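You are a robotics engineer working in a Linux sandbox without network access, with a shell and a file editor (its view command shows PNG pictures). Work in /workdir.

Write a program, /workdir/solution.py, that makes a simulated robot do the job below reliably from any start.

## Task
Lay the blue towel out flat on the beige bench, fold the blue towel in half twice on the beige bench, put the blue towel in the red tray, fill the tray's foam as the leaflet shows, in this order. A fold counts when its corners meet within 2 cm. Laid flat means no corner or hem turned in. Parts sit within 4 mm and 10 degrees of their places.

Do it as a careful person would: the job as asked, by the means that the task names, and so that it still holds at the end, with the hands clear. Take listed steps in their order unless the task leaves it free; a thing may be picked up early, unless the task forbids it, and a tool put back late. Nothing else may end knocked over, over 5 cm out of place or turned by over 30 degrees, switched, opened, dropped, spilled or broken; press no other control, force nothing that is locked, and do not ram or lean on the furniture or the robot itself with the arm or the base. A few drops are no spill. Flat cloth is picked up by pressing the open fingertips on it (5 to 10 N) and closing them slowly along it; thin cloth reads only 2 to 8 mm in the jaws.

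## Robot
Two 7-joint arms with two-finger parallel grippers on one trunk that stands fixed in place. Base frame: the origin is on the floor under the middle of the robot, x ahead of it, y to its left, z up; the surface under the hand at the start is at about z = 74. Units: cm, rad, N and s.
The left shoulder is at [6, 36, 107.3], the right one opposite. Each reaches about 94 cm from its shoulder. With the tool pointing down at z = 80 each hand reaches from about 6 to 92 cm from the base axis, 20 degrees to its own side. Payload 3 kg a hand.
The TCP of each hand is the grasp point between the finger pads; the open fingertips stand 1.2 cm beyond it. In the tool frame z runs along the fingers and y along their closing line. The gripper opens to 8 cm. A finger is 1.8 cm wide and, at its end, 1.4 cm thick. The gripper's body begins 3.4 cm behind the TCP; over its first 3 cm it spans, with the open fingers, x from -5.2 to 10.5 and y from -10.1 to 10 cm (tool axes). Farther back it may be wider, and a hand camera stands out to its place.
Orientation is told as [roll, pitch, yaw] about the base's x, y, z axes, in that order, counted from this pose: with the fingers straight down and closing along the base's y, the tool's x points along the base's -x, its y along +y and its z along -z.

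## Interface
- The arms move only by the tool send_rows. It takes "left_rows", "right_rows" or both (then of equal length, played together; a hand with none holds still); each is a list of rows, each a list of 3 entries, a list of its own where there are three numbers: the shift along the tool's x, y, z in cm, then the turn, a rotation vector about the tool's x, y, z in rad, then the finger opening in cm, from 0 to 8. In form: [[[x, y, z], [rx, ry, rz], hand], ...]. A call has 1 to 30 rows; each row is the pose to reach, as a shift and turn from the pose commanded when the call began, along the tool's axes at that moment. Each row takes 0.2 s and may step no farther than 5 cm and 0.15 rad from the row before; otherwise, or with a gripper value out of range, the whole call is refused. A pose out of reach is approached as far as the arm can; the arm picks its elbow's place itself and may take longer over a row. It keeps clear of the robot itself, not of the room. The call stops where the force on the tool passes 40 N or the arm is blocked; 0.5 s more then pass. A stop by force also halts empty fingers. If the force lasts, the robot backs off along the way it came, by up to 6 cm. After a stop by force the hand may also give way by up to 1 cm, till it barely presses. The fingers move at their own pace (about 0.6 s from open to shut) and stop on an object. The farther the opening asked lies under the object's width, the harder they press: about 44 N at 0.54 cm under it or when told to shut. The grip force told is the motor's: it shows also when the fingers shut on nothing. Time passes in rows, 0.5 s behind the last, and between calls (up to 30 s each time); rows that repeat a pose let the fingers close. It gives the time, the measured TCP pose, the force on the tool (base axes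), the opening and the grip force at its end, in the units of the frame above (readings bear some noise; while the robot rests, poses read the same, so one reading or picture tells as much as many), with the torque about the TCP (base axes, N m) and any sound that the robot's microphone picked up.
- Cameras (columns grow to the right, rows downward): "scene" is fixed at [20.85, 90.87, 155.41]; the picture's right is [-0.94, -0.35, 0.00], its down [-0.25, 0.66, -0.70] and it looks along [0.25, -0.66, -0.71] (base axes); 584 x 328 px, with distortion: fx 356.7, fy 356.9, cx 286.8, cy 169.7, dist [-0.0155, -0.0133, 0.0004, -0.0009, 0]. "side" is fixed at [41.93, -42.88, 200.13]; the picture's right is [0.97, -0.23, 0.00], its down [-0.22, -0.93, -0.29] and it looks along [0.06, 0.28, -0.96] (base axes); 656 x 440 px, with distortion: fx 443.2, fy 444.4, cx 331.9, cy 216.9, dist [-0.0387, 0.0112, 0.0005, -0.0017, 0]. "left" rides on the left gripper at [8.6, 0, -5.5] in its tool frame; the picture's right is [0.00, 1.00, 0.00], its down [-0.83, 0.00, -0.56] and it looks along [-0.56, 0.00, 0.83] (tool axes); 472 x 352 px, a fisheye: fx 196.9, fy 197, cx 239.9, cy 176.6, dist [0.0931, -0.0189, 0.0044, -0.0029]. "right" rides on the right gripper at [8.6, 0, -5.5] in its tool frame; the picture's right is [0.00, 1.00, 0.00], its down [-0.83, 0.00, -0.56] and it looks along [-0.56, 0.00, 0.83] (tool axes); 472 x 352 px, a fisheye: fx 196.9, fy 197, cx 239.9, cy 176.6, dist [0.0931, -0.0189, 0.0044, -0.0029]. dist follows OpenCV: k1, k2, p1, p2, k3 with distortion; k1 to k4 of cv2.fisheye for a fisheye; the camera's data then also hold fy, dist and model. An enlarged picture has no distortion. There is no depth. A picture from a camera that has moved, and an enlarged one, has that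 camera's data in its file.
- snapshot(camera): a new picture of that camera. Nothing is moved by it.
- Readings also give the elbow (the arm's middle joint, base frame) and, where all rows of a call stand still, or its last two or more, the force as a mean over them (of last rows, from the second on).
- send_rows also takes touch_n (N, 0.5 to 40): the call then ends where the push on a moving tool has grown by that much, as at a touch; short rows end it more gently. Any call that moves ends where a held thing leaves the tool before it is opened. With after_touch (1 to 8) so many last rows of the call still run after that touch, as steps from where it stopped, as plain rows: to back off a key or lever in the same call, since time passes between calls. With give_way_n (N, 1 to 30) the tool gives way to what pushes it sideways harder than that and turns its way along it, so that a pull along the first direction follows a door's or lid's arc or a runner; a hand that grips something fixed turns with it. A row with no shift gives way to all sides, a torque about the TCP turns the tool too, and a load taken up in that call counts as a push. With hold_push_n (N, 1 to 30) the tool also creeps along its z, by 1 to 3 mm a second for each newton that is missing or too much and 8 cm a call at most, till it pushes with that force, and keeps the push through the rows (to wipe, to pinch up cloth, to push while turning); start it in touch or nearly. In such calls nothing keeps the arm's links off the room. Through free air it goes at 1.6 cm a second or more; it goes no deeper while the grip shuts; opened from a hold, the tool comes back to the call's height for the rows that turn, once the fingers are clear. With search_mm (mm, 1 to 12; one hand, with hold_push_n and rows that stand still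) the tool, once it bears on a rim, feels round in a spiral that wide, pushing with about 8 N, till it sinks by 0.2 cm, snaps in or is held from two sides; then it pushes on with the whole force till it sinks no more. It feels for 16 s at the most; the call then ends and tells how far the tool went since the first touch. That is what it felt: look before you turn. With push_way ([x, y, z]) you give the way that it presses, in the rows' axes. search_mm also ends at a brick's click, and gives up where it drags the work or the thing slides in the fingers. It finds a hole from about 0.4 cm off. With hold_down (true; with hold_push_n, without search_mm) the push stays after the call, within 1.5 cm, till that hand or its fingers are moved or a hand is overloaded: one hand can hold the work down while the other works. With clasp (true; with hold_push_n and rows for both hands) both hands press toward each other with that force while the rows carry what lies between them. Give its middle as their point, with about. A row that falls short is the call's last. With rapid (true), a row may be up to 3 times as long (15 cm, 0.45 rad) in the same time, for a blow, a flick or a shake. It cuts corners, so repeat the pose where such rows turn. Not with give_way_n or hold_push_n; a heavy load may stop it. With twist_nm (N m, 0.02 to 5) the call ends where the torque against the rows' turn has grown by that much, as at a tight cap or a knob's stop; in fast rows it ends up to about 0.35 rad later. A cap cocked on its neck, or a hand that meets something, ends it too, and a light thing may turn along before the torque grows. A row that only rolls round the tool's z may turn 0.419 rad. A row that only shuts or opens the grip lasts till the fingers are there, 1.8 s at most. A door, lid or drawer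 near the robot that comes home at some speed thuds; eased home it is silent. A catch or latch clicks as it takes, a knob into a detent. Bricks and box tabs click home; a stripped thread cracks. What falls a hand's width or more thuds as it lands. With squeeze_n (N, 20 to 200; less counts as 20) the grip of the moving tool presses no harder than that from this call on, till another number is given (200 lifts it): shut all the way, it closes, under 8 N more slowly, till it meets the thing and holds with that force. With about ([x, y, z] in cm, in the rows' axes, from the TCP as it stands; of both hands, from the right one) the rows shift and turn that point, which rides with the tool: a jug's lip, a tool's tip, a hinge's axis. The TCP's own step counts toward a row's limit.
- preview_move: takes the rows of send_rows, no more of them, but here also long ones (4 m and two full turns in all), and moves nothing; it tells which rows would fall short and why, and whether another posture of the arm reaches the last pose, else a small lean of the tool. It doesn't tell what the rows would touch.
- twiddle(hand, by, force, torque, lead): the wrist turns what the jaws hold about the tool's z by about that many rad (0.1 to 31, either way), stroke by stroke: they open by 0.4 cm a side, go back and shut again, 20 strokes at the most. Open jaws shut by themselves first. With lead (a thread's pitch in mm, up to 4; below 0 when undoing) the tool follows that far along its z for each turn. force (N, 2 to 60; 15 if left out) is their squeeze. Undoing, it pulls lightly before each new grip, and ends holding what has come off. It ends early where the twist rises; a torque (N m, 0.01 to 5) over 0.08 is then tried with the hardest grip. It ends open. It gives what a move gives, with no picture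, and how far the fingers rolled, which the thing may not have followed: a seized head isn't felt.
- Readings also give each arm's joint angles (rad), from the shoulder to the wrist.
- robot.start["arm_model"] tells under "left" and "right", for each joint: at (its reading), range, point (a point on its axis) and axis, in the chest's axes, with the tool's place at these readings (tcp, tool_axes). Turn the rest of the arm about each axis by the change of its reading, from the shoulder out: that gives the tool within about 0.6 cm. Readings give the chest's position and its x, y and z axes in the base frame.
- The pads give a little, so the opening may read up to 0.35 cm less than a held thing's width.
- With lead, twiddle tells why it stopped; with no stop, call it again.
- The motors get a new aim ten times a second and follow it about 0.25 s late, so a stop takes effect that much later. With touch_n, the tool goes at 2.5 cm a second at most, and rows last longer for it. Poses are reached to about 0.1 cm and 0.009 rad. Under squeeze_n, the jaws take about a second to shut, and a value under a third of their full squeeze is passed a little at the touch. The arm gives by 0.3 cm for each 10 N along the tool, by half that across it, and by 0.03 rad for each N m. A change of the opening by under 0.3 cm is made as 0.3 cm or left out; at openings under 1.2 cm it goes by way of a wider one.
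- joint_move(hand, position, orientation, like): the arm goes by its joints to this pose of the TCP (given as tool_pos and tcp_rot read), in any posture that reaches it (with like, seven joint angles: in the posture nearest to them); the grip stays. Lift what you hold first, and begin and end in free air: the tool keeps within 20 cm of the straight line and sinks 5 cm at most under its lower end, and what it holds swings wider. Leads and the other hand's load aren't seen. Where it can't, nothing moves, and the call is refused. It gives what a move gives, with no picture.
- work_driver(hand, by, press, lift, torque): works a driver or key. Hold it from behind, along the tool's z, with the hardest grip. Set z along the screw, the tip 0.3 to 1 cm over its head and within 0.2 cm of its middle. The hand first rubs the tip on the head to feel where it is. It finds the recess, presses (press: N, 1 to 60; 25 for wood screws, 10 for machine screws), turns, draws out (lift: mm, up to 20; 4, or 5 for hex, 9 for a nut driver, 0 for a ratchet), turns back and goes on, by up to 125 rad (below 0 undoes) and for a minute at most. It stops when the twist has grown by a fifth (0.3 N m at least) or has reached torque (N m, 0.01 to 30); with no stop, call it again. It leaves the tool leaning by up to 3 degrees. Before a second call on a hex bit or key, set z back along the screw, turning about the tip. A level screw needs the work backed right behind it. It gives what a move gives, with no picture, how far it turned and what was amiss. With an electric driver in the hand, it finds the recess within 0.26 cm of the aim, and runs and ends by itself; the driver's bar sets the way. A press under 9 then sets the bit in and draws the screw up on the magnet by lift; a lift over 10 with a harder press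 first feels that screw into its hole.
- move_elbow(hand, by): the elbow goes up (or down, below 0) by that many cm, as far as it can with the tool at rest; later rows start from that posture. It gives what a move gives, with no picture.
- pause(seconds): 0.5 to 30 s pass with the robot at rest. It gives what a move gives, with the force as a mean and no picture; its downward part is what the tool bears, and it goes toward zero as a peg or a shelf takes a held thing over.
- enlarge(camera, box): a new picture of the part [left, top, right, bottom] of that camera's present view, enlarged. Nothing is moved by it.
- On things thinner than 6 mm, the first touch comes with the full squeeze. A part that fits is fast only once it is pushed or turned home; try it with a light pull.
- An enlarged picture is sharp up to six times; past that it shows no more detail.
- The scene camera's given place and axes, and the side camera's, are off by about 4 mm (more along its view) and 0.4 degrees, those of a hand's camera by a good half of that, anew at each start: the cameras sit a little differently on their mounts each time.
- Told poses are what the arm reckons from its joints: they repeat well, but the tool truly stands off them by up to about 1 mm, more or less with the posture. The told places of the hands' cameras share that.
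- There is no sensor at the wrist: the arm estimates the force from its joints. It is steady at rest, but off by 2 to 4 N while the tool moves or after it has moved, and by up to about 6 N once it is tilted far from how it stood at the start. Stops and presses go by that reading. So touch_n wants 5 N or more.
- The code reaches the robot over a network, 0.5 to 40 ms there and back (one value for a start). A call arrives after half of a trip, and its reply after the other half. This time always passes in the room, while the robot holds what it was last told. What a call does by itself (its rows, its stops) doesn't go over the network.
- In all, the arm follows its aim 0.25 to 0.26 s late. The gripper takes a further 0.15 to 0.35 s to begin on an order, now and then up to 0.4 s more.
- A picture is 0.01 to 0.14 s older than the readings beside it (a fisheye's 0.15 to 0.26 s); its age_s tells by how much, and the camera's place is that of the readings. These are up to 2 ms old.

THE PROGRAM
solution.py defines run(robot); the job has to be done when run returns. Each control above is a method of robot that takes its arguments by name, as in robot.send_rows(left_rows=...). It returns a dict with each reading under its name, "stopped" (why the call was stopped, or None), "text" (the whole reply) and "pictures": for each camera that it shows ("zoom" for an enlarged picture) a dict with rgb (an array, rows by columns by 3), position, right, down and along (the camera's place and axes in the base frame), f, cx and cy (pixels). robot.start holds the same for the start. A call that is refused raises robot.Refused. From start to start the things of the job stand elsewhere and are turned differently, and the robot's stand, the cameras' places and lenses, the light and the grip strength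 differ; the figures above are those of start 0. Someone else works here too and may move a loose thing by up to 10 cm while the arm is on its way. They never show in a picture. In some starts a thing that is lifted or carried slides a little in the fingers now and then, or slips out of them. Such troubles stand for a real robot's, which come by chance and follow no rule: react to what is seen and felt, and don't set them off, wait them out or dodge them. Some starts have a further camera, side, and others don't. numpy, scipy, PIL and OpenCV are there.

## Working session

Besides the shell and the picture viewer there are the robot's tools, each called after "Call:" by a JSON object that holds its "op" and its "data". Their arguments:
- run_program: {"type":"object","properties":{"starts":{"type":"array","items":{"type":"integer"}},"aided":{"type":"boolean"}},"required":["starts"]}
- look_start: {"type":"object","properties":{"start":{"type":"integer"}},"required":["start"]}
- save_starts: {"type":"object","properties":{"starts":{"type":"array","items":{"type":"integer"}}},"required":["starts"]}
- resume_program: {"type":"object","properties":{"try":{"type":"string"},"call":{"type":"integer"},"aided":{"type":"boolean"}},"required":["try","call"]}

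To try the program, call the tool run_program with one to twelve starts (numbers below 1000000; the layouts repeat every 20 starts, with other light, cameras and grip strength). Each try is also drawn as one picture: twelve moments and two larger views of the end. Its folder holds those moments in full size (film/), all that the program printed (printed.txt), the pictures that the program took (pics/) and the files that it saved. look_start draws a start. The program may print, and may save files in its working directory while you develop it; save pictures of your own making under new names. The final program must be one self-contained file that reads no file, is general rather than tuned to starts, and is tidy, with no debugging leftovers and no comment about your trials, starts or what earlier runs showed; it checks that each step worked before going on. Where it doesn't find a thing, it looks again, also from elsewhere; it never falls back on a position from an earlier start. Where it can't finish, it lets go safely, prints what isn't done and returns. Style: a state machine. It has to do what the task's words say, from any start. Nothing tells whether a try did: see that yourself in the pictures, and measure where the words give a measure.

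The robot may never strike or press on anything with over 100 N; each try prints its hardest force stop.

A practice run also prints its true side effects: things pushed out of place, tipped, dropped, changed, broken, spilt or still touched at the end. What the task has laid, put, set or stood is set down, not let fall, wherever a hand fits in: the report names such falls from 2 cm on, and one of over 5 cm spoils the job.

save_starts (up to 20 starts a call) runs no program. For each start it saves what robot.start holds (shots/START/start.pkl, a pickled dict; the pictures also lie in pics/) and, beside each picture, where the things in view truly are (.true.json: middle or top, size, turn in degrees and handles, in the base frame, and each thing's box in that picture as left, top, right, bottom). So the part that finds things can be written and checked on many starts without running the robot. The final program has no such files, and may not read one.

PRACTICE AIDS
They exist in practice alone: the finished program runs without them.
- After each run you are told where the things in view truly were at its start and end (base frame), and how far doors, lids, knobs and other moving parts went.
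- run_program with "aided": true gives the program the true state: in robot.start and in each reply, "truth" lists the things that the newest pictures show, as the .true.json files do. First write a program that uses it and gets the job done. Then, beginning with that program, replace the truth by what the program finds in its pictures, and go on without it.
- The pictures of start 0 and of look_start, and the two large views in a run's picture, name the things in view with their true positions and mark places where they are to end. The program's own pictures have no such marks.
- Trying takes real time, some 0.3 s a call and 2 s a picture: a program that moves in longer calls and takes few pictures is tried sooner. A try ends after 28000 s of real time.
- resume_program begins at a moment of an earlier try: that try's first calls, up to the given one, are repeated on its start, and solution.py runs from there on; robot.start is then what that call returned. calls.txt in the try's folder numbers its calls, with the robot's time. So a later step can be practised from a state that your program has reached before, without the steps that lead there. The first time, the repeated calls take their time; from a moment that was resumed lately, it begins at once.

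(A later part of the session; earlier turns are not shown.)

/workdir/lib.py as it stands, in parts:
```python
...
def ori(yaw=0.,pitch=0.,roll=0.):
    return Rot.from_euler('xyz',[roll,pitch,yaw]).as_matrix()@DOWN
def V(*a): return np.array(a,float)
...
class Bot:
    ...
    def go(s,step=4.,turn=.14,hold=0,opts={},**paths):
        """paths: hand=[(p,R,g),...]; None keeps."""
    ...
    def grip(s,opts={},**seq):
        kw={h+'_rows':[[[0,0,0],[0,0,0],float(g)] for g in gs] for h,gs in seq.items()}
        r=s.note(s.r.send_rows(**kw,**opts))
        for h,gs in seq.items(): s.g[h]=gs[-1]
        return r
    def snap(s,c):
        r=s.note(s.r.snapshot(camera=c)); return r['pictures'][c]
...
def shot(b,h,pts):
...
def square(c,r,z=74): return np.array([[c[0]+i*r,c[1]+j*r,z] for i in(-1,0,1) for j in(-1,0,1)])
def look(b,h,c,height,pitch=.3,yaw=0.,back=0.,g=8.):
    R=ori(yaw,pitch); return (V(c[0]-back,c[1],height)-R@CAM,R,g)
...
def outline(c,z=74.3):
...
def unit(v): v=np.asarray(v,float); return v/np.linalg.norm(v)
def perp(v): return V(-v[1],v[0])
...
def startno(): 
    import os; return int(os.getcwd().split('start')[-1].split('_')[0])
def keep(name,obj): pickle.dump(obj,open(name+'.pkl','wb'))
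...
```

View /workdir/tmp/a.png

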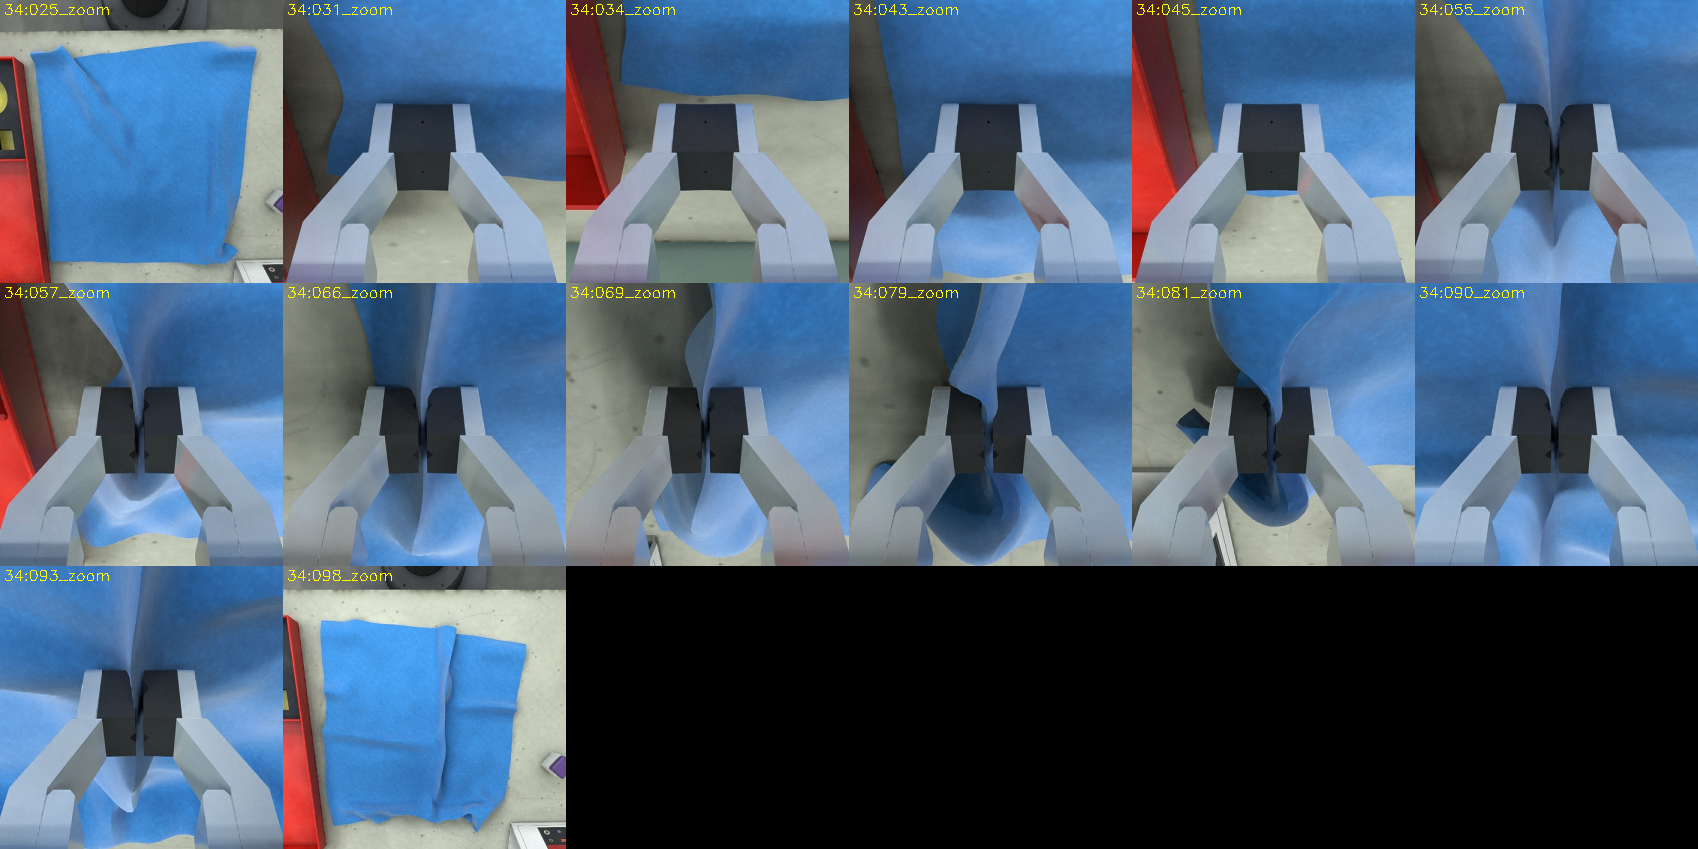

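```bash
cd /workdir; cat >> lib.py <<'E'
def tilt(R,axis,a): return Rot.from_rotvec(np.asarray(axis,float)*a).as_matrix()@R
def tw(b,tag):
    t=b.truth.get('blue towel',{}); o=getattr(b,'o',V(0,0,74))
    print(f"[{tag}] t{b.last['time']:.0f}/{time.time()-b.t0:.0f} w {b.w['left']} {b.w['right']}",' '.join('(%.1f %.1f %.1f)'%tuple(np.array(c)-o) for c in t.get('own_corners')),t.get('lies_open'),'top %.1f'%(t.get('top_z')-74))
def pinch(b,tg,g=3.8,zc=75.12,F=9):
    """tg: hand -> (xy, yaw)"""
    b.go(**{h:[(V(*q,max(86,b.p[h][2]-14)),ori(y),g),(V(*q,77),)] for h,(q,y) in tg.items()})
    b.go(step=1.,hold=1,**{h:(V(*q,zc),) for h,(q,y) in tg.items()})
    print('   pressed',[(round(b.p[h][2],2),b.F[h][2]) for h in tg],end='')
    b.grip(opts=dict(hold_push_n=F),**{h:[g,0] for h in tg})
    print(' shut',[(b.w[h],round(b.p[h][2],2)) for h in tg],end='')
    if max(b.w[h] for h in tg)>.5:
        b.grip(**{h:[0] for h in tg}); print(' again',[b.w[h] for h in tg],end='')
    b.go(step=1.5,**{h:(V(*q,78),) for h,(q,y) in tg.items()})
    print(' lifted',[b.w[h] for h in tg])
    return {h:b.w[h]>.12 for h in tg}
E
cat > solution.py <<'E'
import sys,os
sys.path.insert(0,'/workdir')
from lib import *
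YAW={'left':-np.pi/2,'right':np.pi/2}
def run(robot):
    sys.stdout=open('log.txt','w',buffering=1)
    b=Bot(robot); var=startno()//20
    c=np.array(b.truth['blue towel']['centre']); B=np.array(b.truth['beige bench_top']['top']); T=np.array(b.truth['red tray']['centre'])
    edge=B[0]-23.75; ty=T[1]+11.5; b.o=V(edge,ty,74); yc=ty+16.8
    def view(c,r=19,z=116,tag=''):
        b.go(left=[(V(*b.p['left'][:2],max(90,b.p['left'][2])),),(V(42,yc+36,108),ori(0),8)],right=[(V(*b.p['right'][:2],max(90,b.p['right'][2])),),look(b,'right',c,z,back=2)])
        s=shot(b,'right',square(c,r)); tw(b,tag); keep(tag,(s,b.truth)); return outline(s)
    def own(): return np.array(b.truth['blue towel']['own_corners'])[:,:2]
    def two(x,z,W,a=0.,**k):
        return {h:(V(x,yc+s*W/2,z),tilt(ori(YAW[h]),(0,-1,0),a)) for h,s in(('left',1),('right',-1))}
    def path(*ws,**k): return b.go(left=[w['left'] for w in ws],right=[w['right'] for w in ws],**k)
    def grab(P,ks):
        N=len(P); C=own()
        ia,ib=[int(np.argmin(np.linalg.norm(P-C[k],axis=1))) for k in ks]
        sg=1 if (ib-ia)%N<N/2 else -1
        tg={}
        for h,i,s in(('right',ia,sg),('left',ib,-sg)):
            hem=unit(P[(i+s*25)%N]-P[(i+s*3)%N]); n=perp(hem)*s
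            want=V(0,1) if h=='right' else V(0,-1)
            dy=np.arctan2(hem[0]*want[1]-hem[1]*want[0],hem@want)
            tg[h]=(P[i]+hem*1.8+n*1.5,YAW[h]-dy)
        for k in range(3):
            ok=pinch(b,tg)
            tg={h:(tg[h][0]+.5*unit(P.mean(0)-tg[h][0]),tg[h][1]) for h in tg if not ok[h]}
            if not tg: break
    def lay(probe):
        b.go(**{h:(b.p[h]+V(0,0,8),) for h in YAW})
        path(two(edge+24,109,26,.35),hold=3); tw(b,'hang')
        W=28.2
        if probe:
            for w in(27,27.6,28.2,28.8,29.4):
                path(two(edge+24,109,w,.35),hold=2); print('   W',w,'meas %.2f'%(b.p['left'][1]-b.p['right'][1]),'Fy',b.F['left'][1],b.F['right'][1],'d %.1f'%np.linalg.norm(own()[2]-own()[3]),b.w)
                if b.F['right'][1]-b.F['left'][1]>12: break
            W=w-.3
        path(two(edge+37,107,W,.35),hold=3); tw(b,'far'); b.snap('scene')
        path(two(edge+35,104,W,.35),two(edge+29,100,W,.35),two(edge+7,79,W,.35),two(edge+2.3,76.2,W,.35),step=2.5); tw(b,'laid')
        b.grip(left=[3.8],right=[3.8]); 
        path(two(edge+.5,81,W,.35))
    P=view(c,16,112,'heap'); grab(P,(2,3)); lay(True)
    mid=V(edge+17,yc)
    P=view(mid,tag='flat1')
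    if b.truth['blue towel']['lies_open']<.96:
        grab(P,(2,3)); lay(False); P=view(mid,tag='flat2')
    # fold 1
    grab(P,(2,3)); tw(b,'grab'); W=b.p['left'][1]-b.p['right'][1]; yc=(b.p['left'][1]+b.p['right'][1])/2
    path(two(edge+3,80,W),two(edge+5,90.5,W),step=2.5); 
    keep('mid',(b.snap('left'),b.snap('right'),b.truth)); tw(b,'up')
    C=own(); xl,xr=C[0][0]-1.6,C[1][0]-1.6; yc=(C[0][1]+C[1][1])/2; xf=(xl+xr)/2
    ws=[two(xf-16+16*np.cos(a)*.97,76+14*np.sin(a),W) for a in np.radians([70,50,30,12])]
    e=two(xf,76.4,W); e['left'][0][0]=xl; e['right'][0][0]=xr
    path(*ws,e,step=2.5); tw(b,'down'); b.snap('left'); b.snap('right')
    b.grip(left=[3.8],right=[3.8])
    P=view(mid,tag='fold1')
    # fold 2
    C=own(); xm=(P[:,0].min()+C[:,0].max())/2; 
    near=P[np.abs(P[:,0]-xm)<1.5]; y0,y1=near[:,1].min(),near[:,1].max()
    pinch(b,{'right':(V(xm,y0+2.3),0.)},g=5.); tw(b,'grab2'); b.snap('right')
    r=(y1-y0)/2-2.3; ym=(y0+y1)/2
    b.go(step=2.5,right=[(V(xm,ym-r*np.cos(a),76+(r-1)*np.sin(a)),) for a in np.radians([20,45,70,90])]); tw(b,'up2'); b.snap('right'); b.snap('scene')
    b.go(step=2.5,right=[(V(xm,ym-r*np.cos(a),76+(r-1)*np.sin(a)),) for a in np.radians([110,135,160])]+[(V(xm,ym+r,76.8),)]); tw(b,'down2'); b.snap('right')
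    b.grip(right=[5])
    P=view(mid,tag='fold2')
E
```

```text
(no output)
```

Call:
{"op": "run_program", "data": {"starts": [13,9,15,3,0,19], "aided": true}}

```text
start 13: the program ran to its end; ended at 62 s after 44 calls; force stops 0; side effects: none; picture: runs/008_start13/film.png
truly, at the start (base frame, cm): blue towel middle [61.5, -11.7, 75.9], its own corners [[65.2, -10.1, 74.1], [70.9, -15.6, 75.6], [65.6, -23.0, 75.1], [52.7, -3.4, 74.1]], 31% lying open; beige bench top [59.7, -7.0, 74.0], turned -90.0 degrees; red tray top [63.0, -39.0, 74.4], turned -90.0 degrees; grease tin middle [50.2, 22.5, 75.8], turned 7.0 degrees; oil bottle middle [42.0, 32.1, 78.3], turned -12.0 degrees; threadlock bottle middle [61.6, 21.7, 77.5], turned 20.0 degrees; bit case middle [49.5, 34.5, 76.1], turned -66.0 degrees; earplug case middle [62.0, 33.5, 76.0], turned 24.0 degrees; air coupling middle [41.5, 38.9, 76.1], turned 105.0 degrees; leaflet middle [75.8, 31.4, 88.3], turned -94.0 degrees; red tray middle [56.5, -39.0, 75.5], turned -90.0 degrees
truly, at the end (base frame, cm): blue towel middle [48.0, -8.6, 74.6], its own corners [[62.0, 9.6, 74.4], [59.6, -23.8, 74.1], [34.7, -27.2, 74.9], [40.0, 0.9, 74.5]], 74% lying open; beige bench top [59.7, -7.0, 74.0], turned -90.0 degrees; red tray top [63.0, -39.0, 74.4], turned -90.0 degrees; grease tin middle [50.2, 22.5, 75.8], turned 7.0 degrees; oil bottle middle [42.0, 32.1, 78.3], turned -12.0 degrees; threadlock bottle middle [61.6, 21.7, 77.5], turned 20.0 degrees; bit case middle [49.5, 34.5, 76.1], turned -66.0 degrees; earplug case middle [62.0, 33.5, 76.0], turned 24.0 degrees; air coupling middle [41.5, 38.9, 76.1], turned 105.0 degrees; red tray middle [56.5, -39.0, 75.5],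 turned -90.0 degrees; leaflet middle [75.8, 31.4, 88.3], turned -94.0 degrees

start 9: the program crashed; ended at 23 s after 25 calls; force stops 0; side effects: none; picture: runs/008_start9/film.png
truly, at the start (base frame, cm): blue towel middle [56.9, -1.4, 75.9], its own corners [[58.7, 2.0, 74.1], [67.2, -2.4, 74.2], [65.4, -10.9, 74.1], [44.0, 2.2, 74.1]], 34% lying open; beige bench top [59.7, -2.0, 74.0], turned -90.0 degrees; red tray top [63.0, -34.0, 74.4], turned -90.0 degrees; grease tin middle [57.8, 25.6, 75.8], turned -157.0 degrees; oil bottle middle [48.2, 29.6, 78.3], turned -91.0 degrees; threadlock bottle middle [42.2, 29.5, 77.5], turned 86.0 degrees; bit case middle [46.3, 21.5, 76.1], turned 142.0 degrees; earplug case middle [57.8, 42.5, 76.0], turned -165.0 degrees; air coupling middle [57.5, 14.9, 76.1], turned -167.0 degrees; red tray middle [56.5, -34.0, 75.5], turned -90.0 degrees; leaflet middle [76.4, 36.5, 88.3], turned -90.0 degrees
truly, at the end (base frame, cm): blue towel middle [56.9, -1.4, 75.9], its own corners [[58.7, 2.0, 74.1], [67.2, -2.4, 74.2], [65.4, -10.9, 74.1], [44.0, 2.2, 74.1]], 34% lying open; beige bench top [59.7, -2.0, 74.0], turned -90.0 degrees; red tray top [63.0, -34.0, 74.4], turned -90.0 degrees; grease tin middle [57.8, 25.6, 75.8], turned -157.0 degrees; oil bottle middle [48.2, 29.6, 78.3], turned -91.0 degrees; threadlock bottle middle [42.2, 29.5, 77.5], turned 86.0 degrees; bit case middle [46.3, 21.5, 76.1], turned 142.0 degrees; earplug case middle [57.8, 42.5, 76.0], turned -165.0 degrees; air coupling middle [57.5, 14.9, 76.1], turned -167.0 degrees; red tray middle [56.5, -34.0, 75.5], turned -90.0 degrees
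Traceback (most recent call last):
  File "solution.py", line 44, in run
    P=view(c,16,112,'heap'); grab(P,(2,3)); lay(True)
                                            ~~~^^^^^^
  File "solution.py", line 41, in lay
    path(two(edge+35,104,W,.35),two(edge+29,100,W,.35),two(edge+7,79,W,.35),two(edge+2.3,76.2,W,.35),step=2.5); tw(b,'laid')
    ~~~~^^^^^^^^^^^^^^^^^^^^^^^^^^^^^^^^^^^^^^^^^^^^^^^^^^^^^^^^^^^^^^^^^^^^^^^^^^^^^^^^^^^^^^^^^^^^^^^^^^^^^^
  File "solution.py", line 16, in path
    def path(*ws,**k): return b.go(left=[w['left'] for w in ws],right=[w['right'] for w in ws],**k)
                              ~~~~^^^^^^^^^^^^^^^^^^^^^^^^^^^^^^^^^^^^^^^^^^^^^^^^^^^^^^^^^^^^^^^^^
  File "/workdir/lib.py", line 55, in go
    r=s.note(s.r.send_rows(**kw,**opts))
             ~~~~~~~~~~~~~^^^^^^^^^^^^^
Refused: row 1 steps farther than a row can; nothing moved

start 15: the program ran to its end; ended at 82 s after 57 calls; force stops 3, the hardest at 40 N; side effects: none; picture: runs/008_start15/film.png
truly, at the start (base frame, cm): blue towel middle [54.9, 10.3, 75.9], its own corners [[59.3, 9.2, 74.1], [63.2, 4.1, 75.4], [54.4, -2.1, 74.1], [46.9, 20.6, 74.1]], 32% lying open; beige bench top [59.8, 13.0, 74.0], turned -90.0 degrees; red tray top [63.0, -19.0, 74.4], turned -90.0 degrees; grease tin middle [53.4, 60.8, 75.8], turned -99.0 degrees; oil bottle middle [50.8, 53.4, 78.3], turned 99.0 degrees; threadlock bottle middle [39.9, 39.5, 77.5], turned 91.0 degrees; bit case middle [47.2, 31.9, 76.1], turned 30.0 degrees; earplug case middle [47.8, 39.2, 76.0], turned -80.0 degrees; air coupling middle [51.2, 46.2, 76.1], turned 64.0 degrees; red tray middle [56.5, -19.0, 75.5], turned -90.0 degrees; leaflet middle [72.8, 46.3, 88.3], turned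 -89.0 degrees
truly, at the end (base frame, cm): blue towel middle [47.2, 13.6, 74.8], its own corners [[62.1, 23.3, 74.1], [51.0, 2.9, 74.1], [43.6, -2.4, 74.2], [39.5, 24.9, 74.8]], 57% lying open; beige bench top [59.8, 13.0, 74.0], turned -90.0 degrees; red tray top [63.0, -19.0, 74.4], turned -90.0 degrees; grease tin middle [53.4, 60.8, 75.8], turned -99.0 degrees; oil bottle middle [50.8, 53.4, 78.3], turned 99.0 degrees; threadlock bottle middle [39.9, 39.5, 77.5], turned 91.0 degrees; bit case middle [47.2, 31.9, 76.1], turned 30.0 degrees; earplug case middle [47.8, 39.2, 76.0], turned -80.0 degrees; air coupling middle [51.2, 46.2, 76.1], turned 64.0 degrees; red tray middle [56.5, -19.0, 75.5], turned -90.0 degrees; leaflet middle [72.8, 46.3, 88.3], turned -89.0 degrees

start 3: the program ran to its end; ended at 81 s after 48 calls; force stops 1, the hardest at 40 N; side effects: none; picture: runs/008_start3/film.png
truly, at the start (base frame, cm): blue towel middle [66.9, 10.0, 76.1], its own corners [[69.7, 12.5, 74.2], [77.3, 6.2, 75.2], [70.2, -2.3, 74.7], [57.8, 18.9, 74.1]], 28% lying open; beige bench top [69.8, 8.0, 74.0], turned -90.0 degrees; red tray top [73.0, -24.0, 74.4], turned -90.0 degrees; grease tin middle [59.9, 51.3, 75.8], turned -85.0 degrees; oil bottle middle [62.5, 29.2, 78.3], turned -119.0 degrees; threadlock bottle middle [59.5, 35.4, 77.5], turned -109.0 degrees; bit case middle [72.3, 26.9, 76.1], turned 150.0 degrees; earplug case middle [46.9, 34.3, 76.0], turned 5.0 degrees; air coupling middle [72.4, 51.7, 76.1], turned 49.0 degrees; red tray middle [66.5, -24.0, 75.5], turned -90.0 degrees
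truly, at the end (base frame, cm): blue towel middle [67.4, 14.1, 75.4], its own corners [[72.2, 24.2, 74.1], [73.2, 11.3, 74.1], [66.2, 20.9, 76.2], [73.3, 22.7, 77.1]], 24% lying open; beige bench top [69.8, 8.0, 74.0], turned -90.0 degrees; red tray top [73.0, -24.0, 74.4], turned -90.0 degrees; grease tin middle [59.9, 51.3, 75.8], turned -85.0 degrees; oil bottle middle [62.5, 29.2, 78.3], turned -119.0 degrees; threadlock bottle middle [59.5, 35.4, 77.5], turned -109.0 degrees; bit case middle [72.3, 26.9, 76.1], turned 150.0 degrees; earplug case middle [46.9, 34.3, 76.0], turned 5.0 degrees; air coupling middle [72.4, 51.7, 76.1], turned 49.0 degrees; leaflet middle [85.1, 44.0, 88.3], turned -90.0 degrees; red tray middle [66.5, -24.0, 75.5], turned -90.0 degrees

start 0: the program ran to its end; ended at 100 s after 63 calls; force stops 4, the hardest at 40 N; side effects: none; picture: runs/008_start0/film.png
truly, at the start (base frame, cm): blue towel middle [50.6, -1.5, 76.1], its own corners [[53.5, 1.0, 74.1], [61.7, -4.2, 75.8], [54.1, -10.4, 74.1], [37.4, 3.6, 74.1]], 30% lying open; beige bench top [59.7, -2.0, 74.0], turned -90.0 degrees; red tray top [63.0, -34.0, 74.4], turned -90.0 degrees; grease tin middle [38.4, 24.1, 75.8], turned -108.0 degrees; oil bottle middle [51.5, 32.7, 78.3], turned -66.0 degrees; threadlock bottle middle [56.8, 30.6, 77.5], turned -89.0 degrees; bit case middle [62.4, 14.6, 76.1], turned -94.0 degrees; earplug case middle [52.4, 23.7, 76.0], turned 13.0 degrees; air coupling middle [46.4, 45.1, 76.1], turned 60.0 degrees; leaflet middle [76.2, 33.4, 88.3], turned -91.0 degrees; red tray middle [56.5, -34.0, 75.5], turned -90.0 degrees
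truly, at the end (base frame, cm): blue towel middle [48.6, -5.9, 74.6], its own corners [[63.6, 10.1, 74.5], [58.6, -22.5, 74.1], [40.6, -19.3, 74.9], [41.9, 10.2, 74.5]], 70% lying open; beige bench top [59.7, -2.0, 74.0], turned -90.0 degrees; red tray top [63.1, -34.1, 74.4], turned -90.0 degrees; grease tin middle [38.4, 24.1, 75.8], turned -108.0 degrees; oil bottle middle [51.5, 32.7, 78.3], turned -66.0 degrees; threadlock bottle middle [56.8, 30.6, 77.5], turned -89.0 degrees; bit case middle [62.4, 14.6, 76.1], turned -94.0 degrees; earplug case middle [52.4, 23.7, 76.0], turned 13.0 degrees; air coupling middle [46.4, 45.1, 76.1], turned 60.0 degrees; red tray middle [56.6, -34.1, 75.5], turned -90.0 degrees; leaflet middle [76.2, 33.4, 88.3], turned -91.0 degrees

start 19: the program ran to its end; ended at 71 s after 46 calls; force stops 2, the hardest at 52 N; side effects: none; picture: runs/008_start19/film.png
truly, at the start (base frame, cm): blue towel middle [68.7, 7.5, 76.0], its own corners [[73.6, 9.3, 74.1], [78.0, 3.8, 76.2], [71.7, -4.6, 74.1], [58.0, 16.5, 74.2]], 30% lying open; beige bench top [64.8, 3.0, 74.0], turned -90.0 degrees; red tray top [68.0, -29.0, 74.4], turned -90.0 degrees; grease tin middle [66.3, 45.3, 75.8], turned -50.0 degrees; oil bottle middle [53.7, 51.0, 78.3], turned -173.0 degrees; threadlock bottle middle [58.4, 24.5, 77.5], turned 61.0 degrees; bit case middle [66.8, 30.2, 76.1], turned -81.0 degrees; earplug case middle [57.6, 39.5, 76.0], turned 71.0 degrees; air coupling middle [56.4, 19.5, 76.1], turned -114.0 degrees; red tray middle [61.5, -29.0, 75.5], turned -90.0 degrees; leaflet middle [80.8, 37.7, 88.3], turned -91.0 degrees
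truly, at the end (base frame, cm): blue towel middle [62.9, 0.0, 74.3], its own corners [[68.9, 16.2, 74.1], [69.1, -16.8, 74.1], [66.4, -16.3, 74.4], [67.1, 16.6, 74.7]], 45% lying open; beige bench top [64.8, 3.0, 74.0], turned -90.0 degrees; red tray top [68.0, -29.0, 74.4], turned -90.0 degrees; grease tin middle [66.3, 45.3, 75.8], turned -50.0 degrees; oil bottle middle [53.7, 51.0, 78.3], turned -173.0 degrees; threadlock bottle middle [58.4, 24.5, 77.5], turned 61.0 degrees; bit case middle [66.8, 30.2, 76.1], turned -81.0 degrees; earplug case middle [57.6, 39.5, 76.0], turned 71.0 degrees; air coupling middle [56.4, 19.5, 76.1], turned -114.0 degrees; red tray middle [61.5, -29.0, 75.5], turned -90.0 degrees; leaflet middle [80.8, 37.7, 88.3], turned -91.0 degrees
```

```bash
cd /workdir; ls; cat lib.py; cat solution.py
```

```text
__pycache__
data
lib.py
mont.py
pics
runs
shots
show.py
solution.py
start0
tmp
import numpy as np, cv2, time, pickle
from scipy.spatial.transform import Rotation as Rot
DOWN=np.diag([-1.,1.,-1.])
def ori(yaw=0.,pitch=0.,roll=0.):
    return Rot.from_euler('xyz',[roll,pitch,yaw]).as_matrix()@DOWN
def V(*a): return np.array(a,float)
def project(c,P):
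    P=np.asarray(P,float)-c['position']
    x,y,z=P@c['right'],P@c['down'],P@c['along']
    m=c.get('model'); fy=c.get('fy',c['f'])
    if m=='fisheye':
        r=np.hypot(x,y)+1e-9; t=np.arctan2(r,z); k=c['dist']; t2=t*t
        d=t*(1+t2*(k[0]+t2*(k[1]+t2*(k[2]+t2*k[3]))))
        u,v=x/r*d,y/r*d
    else:
        u,v=x/z,y/z
        if m=='radial':
            k=c['dist']; r2=u*u+v*v; s=1+r2*(k[0]+r2*(k[1]+r2*k[4]))
            u,v=u*s+2*k[2]*u*v+k[3]*(r2+2*u*u), v*s+k[2]*(r2+2*v*v)+2*k[3]*u*v
    return np.stack([c['f']*u+c['cx'],fy*v+c['cy']],-1)
class Bot:
    def __init__(s,robot):
        s.r=robot; s.p={}; s.R={}; s.g={}; s.w={}; s.F={}; s.t0=time.time(); s.truth={}
        s.note(robot.start)
        for h in('left','right'): s.g[h]=s.w[h] if s.w[h]>1.2 else 0.
        for h in('left','right'):
            if s.g[h]>7.8: s.g[h]=8.
    def note(s,r):
        if 'left_tool_pos' in r:
            s.last=r
            for h in('left','right'):
                s.p[h]=np.array(r[h+'_tool_pos']); a=r[h+'_tcp_rot']; s.R[h]=ori(a[2],a[1],a[0]); s.w[h]=r[h+'_gripper_width']; s.F[h]=np.array(r[h+'_ft_force'])
        for t in r.get('truth',[]): s.truth[t['name']+('_top' if 'top' in t else '')]=t
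        if r.get('stopped'): print('  STOPPED',r['stopped'])
        return r
    def go(s,step=4.,turn=.14,hold=0,opts={},**paths):
        """paths: hand=[(p,R,g),...]; None keeps."""
        paths={h:(w if isinstance(w,list) else [w]) for h,w in paths.items()}
        cur={h:(s.p[h],s.R[h],s.g[h]) for h in paths}; rows={h:[] for h in paths}
        for i in range(max(map(len,paths.values()))):
            nxt={}
            for h,w in paths.items():
                q=tuple(w[min(i,len(w)-1)])+(None,None)
                nxt[h]=tuple(cur[h][j] if q[j] is None else q[j] for j in range(3))
            rv={h:Rot.from_matrix(cur[h][1].T@nxt[h][1]).as_rotvec() for h in paths}
            n=int(np.ceil(max(max(np.linalg.norm(np.asarray(nxt[h][0])-cur[h][0])/step,np.linalg.norm(rv[h])/turn,1e-6) for h in paths)))
            for k in range(1,n+1):
                for h in paths:
                    rows[h].append((cur[h][0]+(np.asarray(nxt[h][0])-cur[h][0])*k/n,cur[h][1]@Rot.from_rotvec(rv[h]*k/n).as_matrix(),nxt[h][2]))
            cur=nxt
        for h in paths: rows[h]+=[rows[h][-1]]*hold
        N=len(next(iter(rows.values())))
        for a in range(0,N,30):
            kw={h+'_rows':[[(s.R[h].T@(p-s.p[h])).tolist(),Rot.from_matrix(s.R[h].T@R).as_rotvec().tolist(),float(g)] for p,R,g in rows[h][a:a+30]] for h in paths}
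            r=s.note(s.r.send_rows(**kw,**opts))
            for h in paths: s.g[h]=rows[h][a:a+30][-1][2]
            if r['stopped']: break
        return r
    def grip(s,opts={},**seq):
        kw={h+'_rows':[[[0,0,0],[0,0,0],float(g)] for g in gs] for h,gs in seq.items()}
        r=s.note(s.r.send_rows(**kw,**opts))
        for h,gs in seq.items(): s.g[h]=gs[-1]
        return r
    def snap(s,c):
        r=s.note(s.r.snapshot(camera=c)); return r['pictures'][c]
    def zoom(s,c,box):
        r=s.note(s.r.enlarge(camera=c,box=[int(b) for b in box])); return r['pictures']['zoom']
    def say(s,tag=''):
        t=s.truth.get('blue towel',{})
        print(f"[{tag}] sim {s.last['time']} real {time.time()-s.t0:.0f}",*(f"{h[0]} {s.p[h].round(2).tolist()} w {s.w[h]} F {s.F[h].tolist()}" for h in('left','right')),'| towel',t.get('own_corners'),t.get('lies_open'),t.get('top_z'))
CAM=V(8.6,0,-5.5)
def cam_now(b,h,c0):
    """the hand camera's data at the present pose, from a picture c0 taken at pose (p0,R0)"""
    c,p0,R0=c0; M=b.R[h]@R0.T; o=dict(c)
    o['position']=b.p[h]+M@(c['position']-p0)
    for k in('right','down','along'): o[k]=M@c[k]
    return o
def shot(b,h,pts):
    if not hasattr(b,'c0'):
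        s=b.r.start; b.c0={}
        for k in('left','right'):
            a=s[k+'_tcp_rot']; R=ori(a[2],a[1],a[0]); p=np.array(s[k+'_tool_pos'])
            b.c0[k]=(dict(position=p+R@CAM,right=R@V(0,1,0),down=R@V(-.828,0,-.561),along=R@V(-.561,0,.828),f=196.9,cx=239.9,cy=176.6,dist=[0.0931,-0.0189,0.0044,-0.0029],model='fisheye'),p,R)
    uv=project(cam_now(b,h,b.c0[h]),pts)
    lo=np.clip(uv.min(0),0,[470,350]); hi=np.clip(uv.max(0),2,[472,352])
    return b.zoom(h,[lo[0],lo[1],hi[0],hi[1]])
def square(c,r,z=74): return np.array([[c[0]+i*r,c[1]+j*r,z] for i in(-1,0,1) for j in(-1,0,1)])
def look(b,h,c,height,pitch=.3,yaw=0.,back=0.,g=8.):
    R=ori(yaw,pitch); return (V(c[0]-back,c[1],height)-R@CAM,R,g)
def ortho(c,x0,x1,y0,y1,z=74,res=.1):
    X,Y=np.meshgrid(np.arange(x1,x0,-res),np.arange(y1,y0,-res),indexing='ij')
    uv=project(c,np.stack([X,Y,np.full_like(X,z)],-1)).astype(np.float32)
    return cv2.remap(c['rgb'],uv[...,0],uv[...,1],cv2.INTER_LINEAR)
def blue(rgb):
    f=cv2.GaussianBlur(rgb,(0,0),1).astype(np.float32)
    return (f[...,2]-f[...,0])/(f[...,2]+f[...,0]+10)
def outline(c,z=74.3):
    m=(blue(c['rgb'])>.2).astype(np.uint8)
    cs,_=cv2.findContours(m,cv2.RETR_EXTERNAL,cv2.CHAIN_APPROX_NONE)
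    k=max(cs,key=cv2.contourArea)[:,0].astype(float)
    P=back(c,k,z)[:,:2]
    if cv2.contourArea(P.astype(np.float32),True)<0: P=P[::-1]
    from scipy.ndimage import gaussian_filter1d
    P=gaussian_filter1d(P,1.5,axis=0,mode='wrap')
    P=np.vstack([P,P[:1]]); s=np.r_[0,np.cumsum(np.linalg.norm(np.diff(P,axis=0),axis=1))]
    t=np.arange(0,s[-1],.2)
    return np.stack([np.interp(t,s,P[:,0]),np.interp(t,s,P[:,1])],1)
def back(c,uv,z):
    uv=np.asarray(uv,float)
    d=((uv[...,:1]-c['cx'])/c['f'])*c['right']+((uv[...,1:]-c['cy'])/c['f'])*c['down']+c['along']
    return c['position']+d*((z-c['position'][2])/d[...,2:])
def unit(v): v=np.asarray(v,float); return v/np.linalg.norm(v)
def perp(v): return V(-v[1],v[0])
def yaw_for(line,near=0.):
    a=np.arctan2(line[1],line[0])-np.pi/2
    return near+(a-near+np.pi/2)%np.pi-np.pi/2
def startno(): 
    import os; return int(os.getcwd().split('start')[-1].split('_')[0])
def keep(name,obj): pickle.dump(obj,open(name+'.pkl','wb'))
def brief(b,h,tag):
    t=b.truth.get('blue towel',{})
    print(f"  {tag}: t {b.last['time']} z {b.p[h][2]:.2f} w {b.w[h]} gf {b.last[h+'_grip_force']} Fz {b.F[h][2]} top {t.get('top_z')}")
def fingers(b,h): return b.zoom(h,[170,180,310,300])
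def tilt(R,axis,a): return Rot.from_rotvec(np.asarray(axis,float)*a).as_matrix()@R
def tw(b,tag):
    t=b.truth.get('blue towel',{}); o=getattr(b,'o',V(0,0,74))
    print(f"[{tag}] t{b.last['time']:.0f}/{time.time()-b.t0:.0f} w {b.w['left']} {b.w['right']}",' '.join('(%.1f %.1f %.1f)'%tuple(np.array(c)-o) for c in t.get('own_corners')),t.get('lies_open'),'top %.1f'%(t.get('top_z')-74))
def pinch(b,tg,g=3.8,zc=75.12,F=9):
    """tg: hand -> (xy, yaw)"""
    b.go(**{h:[(V(*q,max(86,b.p[h][2]-14)),ori(y),g),(V(*q,77),)] for h,(q,y) in tg.items()})
    b.go(step=1.,hold=1,**{h:(V(*q,zc),) for h,(q,y) in tg.items()})
    print('   pressed',[(round(b.p[h][2],2),b.F[h][2]) for h in tg],end='')
    b.grip(opts=dict(hold_push_n=F),**{h:[g,0] for h in tg})
    print(' shut',[(b.w[h],round(b.p[h][2],2)) for h in tg],end='')
    if max(b.w[h] for h in tg)>.5:
        b.grip(**{h:[0] for h in tg}); print(' again',[b.w[h] for h in tg],end='')
    b.go(step=1.5,**{h:(V(*q,78),) for h,(q,y) in tg.items()})
    print(' lifted',[b.w[h] for h in tg])
    return {h:b.w[h]>.12 for h in tg}
import sys,os
sys.path.insert(0,'/workdir')
from lib import *
YAW={'left':-np.pi/2,'right':np.pi/2}
def run(robot):
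    sys.stdout=open('log.txt','w',buffering=1)
    b=Bot(robot); var=startno()//20
    c=np.array(b.truth['blue towel']['centre']); B=np.array(b.truth['beige bench_top']['top']); T=np.array(b.truth['red tray']['centre'])
    edge=B[0]-23.75; ty=T[1]+11.5; b.o=V(edge,ty,74); yc=ty+16.8
    def view(c,r=19,z=116,tag=''):
        b.go(left=[(V(*b.p['left'][:2],max(90,b.p['left'][2])),),(V(42,yc+36,108),ori(0),8)],right=[(V(*b.p['right'][:2],max(90,b.p['right'][2])),),look(b,'right',c,z,back=2)])
        s=shot(b,'right',square(c,r)); tw(b,tag); keep(tag,(s,b.truth)); return outline(s)
    def own(): return np.array(b.truth['blue towel']['own_corners'])[:,:2]
    def two(x,z,W,a=0.,**k):
        return {h:(V(x,yc+s*W/2,z),tilt(ori(YAW[h]),(0,-1,0),a)) for h,s in(('left',1),('right',-1))}
    def path(*ws,**k): return b.go(left=[w['left'] for w in ws],right=[w['right'] for w in ws],**k)
    def grab(P,ks):
        N=len(P); C=own()
        ia,ib=[int(np.argmin(np.linalg.norm(P-C[k],axis=1))) for k in ks]
        sg=1 if (ib-ia)%N<N/2 else -1
        tg={}
        for h,i,s in(('right',ia,sg),('left',ib,-sg)):
            hem=unit(P[(i+s*25)%N]-P[(i+s*3)%N]); n=perp(hem)*s
            want=V(0,1) if h=='right' else V(0,-1)
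            dy=np.arctan2(hem[0]*want[1]-hem[1]*want[0],hem@want)
            tg[h]=(P[i]+hem*1.8+n*1.5,YAW[h]-dy)
        for k in range(3):
            ok=pinch(b,tg)
            tg={h:(tg[h][0]+.5*unit(P.mean(0)-tg[h][0]),tg[h][1]) for h in tg if not ok[h]}
            if not tg: break
    def lay(probe):
        b.go(**{h:(b.p[h]+V(0,0,8),) for h in YAW})
        path(two(edge+24,109,26,.35),hold=3); tw(b,'hang')
        W=28.2
        if probe:
            for w in(27,27.6,28.2,28.8,29.4):
                path(two(edge+24,109,w,.35),hold=2); print('   W',w,'meas %.2f'%(b.p['left'][1]-b.p['right'][1]),'Fy',b.F['left'][1],b.F['right'][1],'d %.1f'%np.linalg.norm(own()[2]-own()[3]),b.w)
                if b.F['right'][1]-b.F['left'][1]>12: break
            W=w-.3
        path(two(edge+37,107,W,.35),hold=3); tw(b,'far'); b.snap('scene')
        path(two(edge+35,104,W,.35),two(edge+29,100,W,.35),two(edge+7,79,W,.35),two(edge+2.3,76.2,W,.35),step=2.5); tw(b,'laid')
        b.grip(left=[3.8],right=[3.8]); 
        path(two(edge+.5,81,W,.35))
    P=view(c,16,112,'heap'); grab(P,(2,3)); lay(True)
    mid=V(edge+17,yc)
    P=view(mid,tag='flat1')
    if b.truth['blue towel']['lies_open']<.96:
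        grab(P,(2,3)); lay(False); P=view(mid,tag='flat2')
    # fold 1
    grab(P,(2,3)); tw(b,'grab'); W=b.p['left'][1]-b.p['right'][1]; yc=(b.p['left'][1]+b.p['right'][1])/2
    path(two(edge+3,80,W),two(edge+5,90.5,W),step=2.5); 
    keep('mid',(b.snap('left'),b.snap('right'),b.truth)); tw(b,'up')
    C=own(); xl,xr=C[0][0]-1.6,C[1][0]-1.6; yc=(C[0][1]+C[1][1])/2; xf=(xl+xr)/2
    ws=[two(xf-16+16*np.cos(a)*.97,76+14*np.sin(a),W) for a in np.radians([70,50,30,12])]
    e=two(xf,76.4,W); e['left'][0][0]=xl; e['right'][0][0]=xr
    path(*ws,e,step=2.5); tw(b,'down'); b.snap('left'); b.snap('right')
    b.grip(left=[3.8],right=[3.8])
    P=view(mid,tag='fold1')
    # fold 2
    C=own(); xm=(P[:,0].min()+C[:,0].max())/2; 
    near=P[np.abs(P[:,0]-xm)<1.5]; y0,y1=near[:,1].min(),near[:,1].max()
    pinch(b,{'right':(V(xm,y0+2.3),0.)},g=5.); tw(b,'grab2'); b.snap('right')
    r=(y1-y0)/2-2.3; ym=(y0+y1)/2
    b.go(step=2.5,right=[(V(xm,ym-r*np.cos(a),76+(r-1)*np.sin(a)),) for a in np.radians([20,45,70,90])]); tw(b,'up2'); b.snap('right'); b.snap('scene')
    b.go(step=2.5,right=[(V(xm,ym-r*np.cos(a),76+(r-1)*np.sin(a)),) for a in np.radians([110,135,160])]+[(V(xm,ym+r,76.8),)]); tw(b,'down2'); b.snap('right')
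    b.grip(right=[5])
    P=view(mid,tag='fold2')
```

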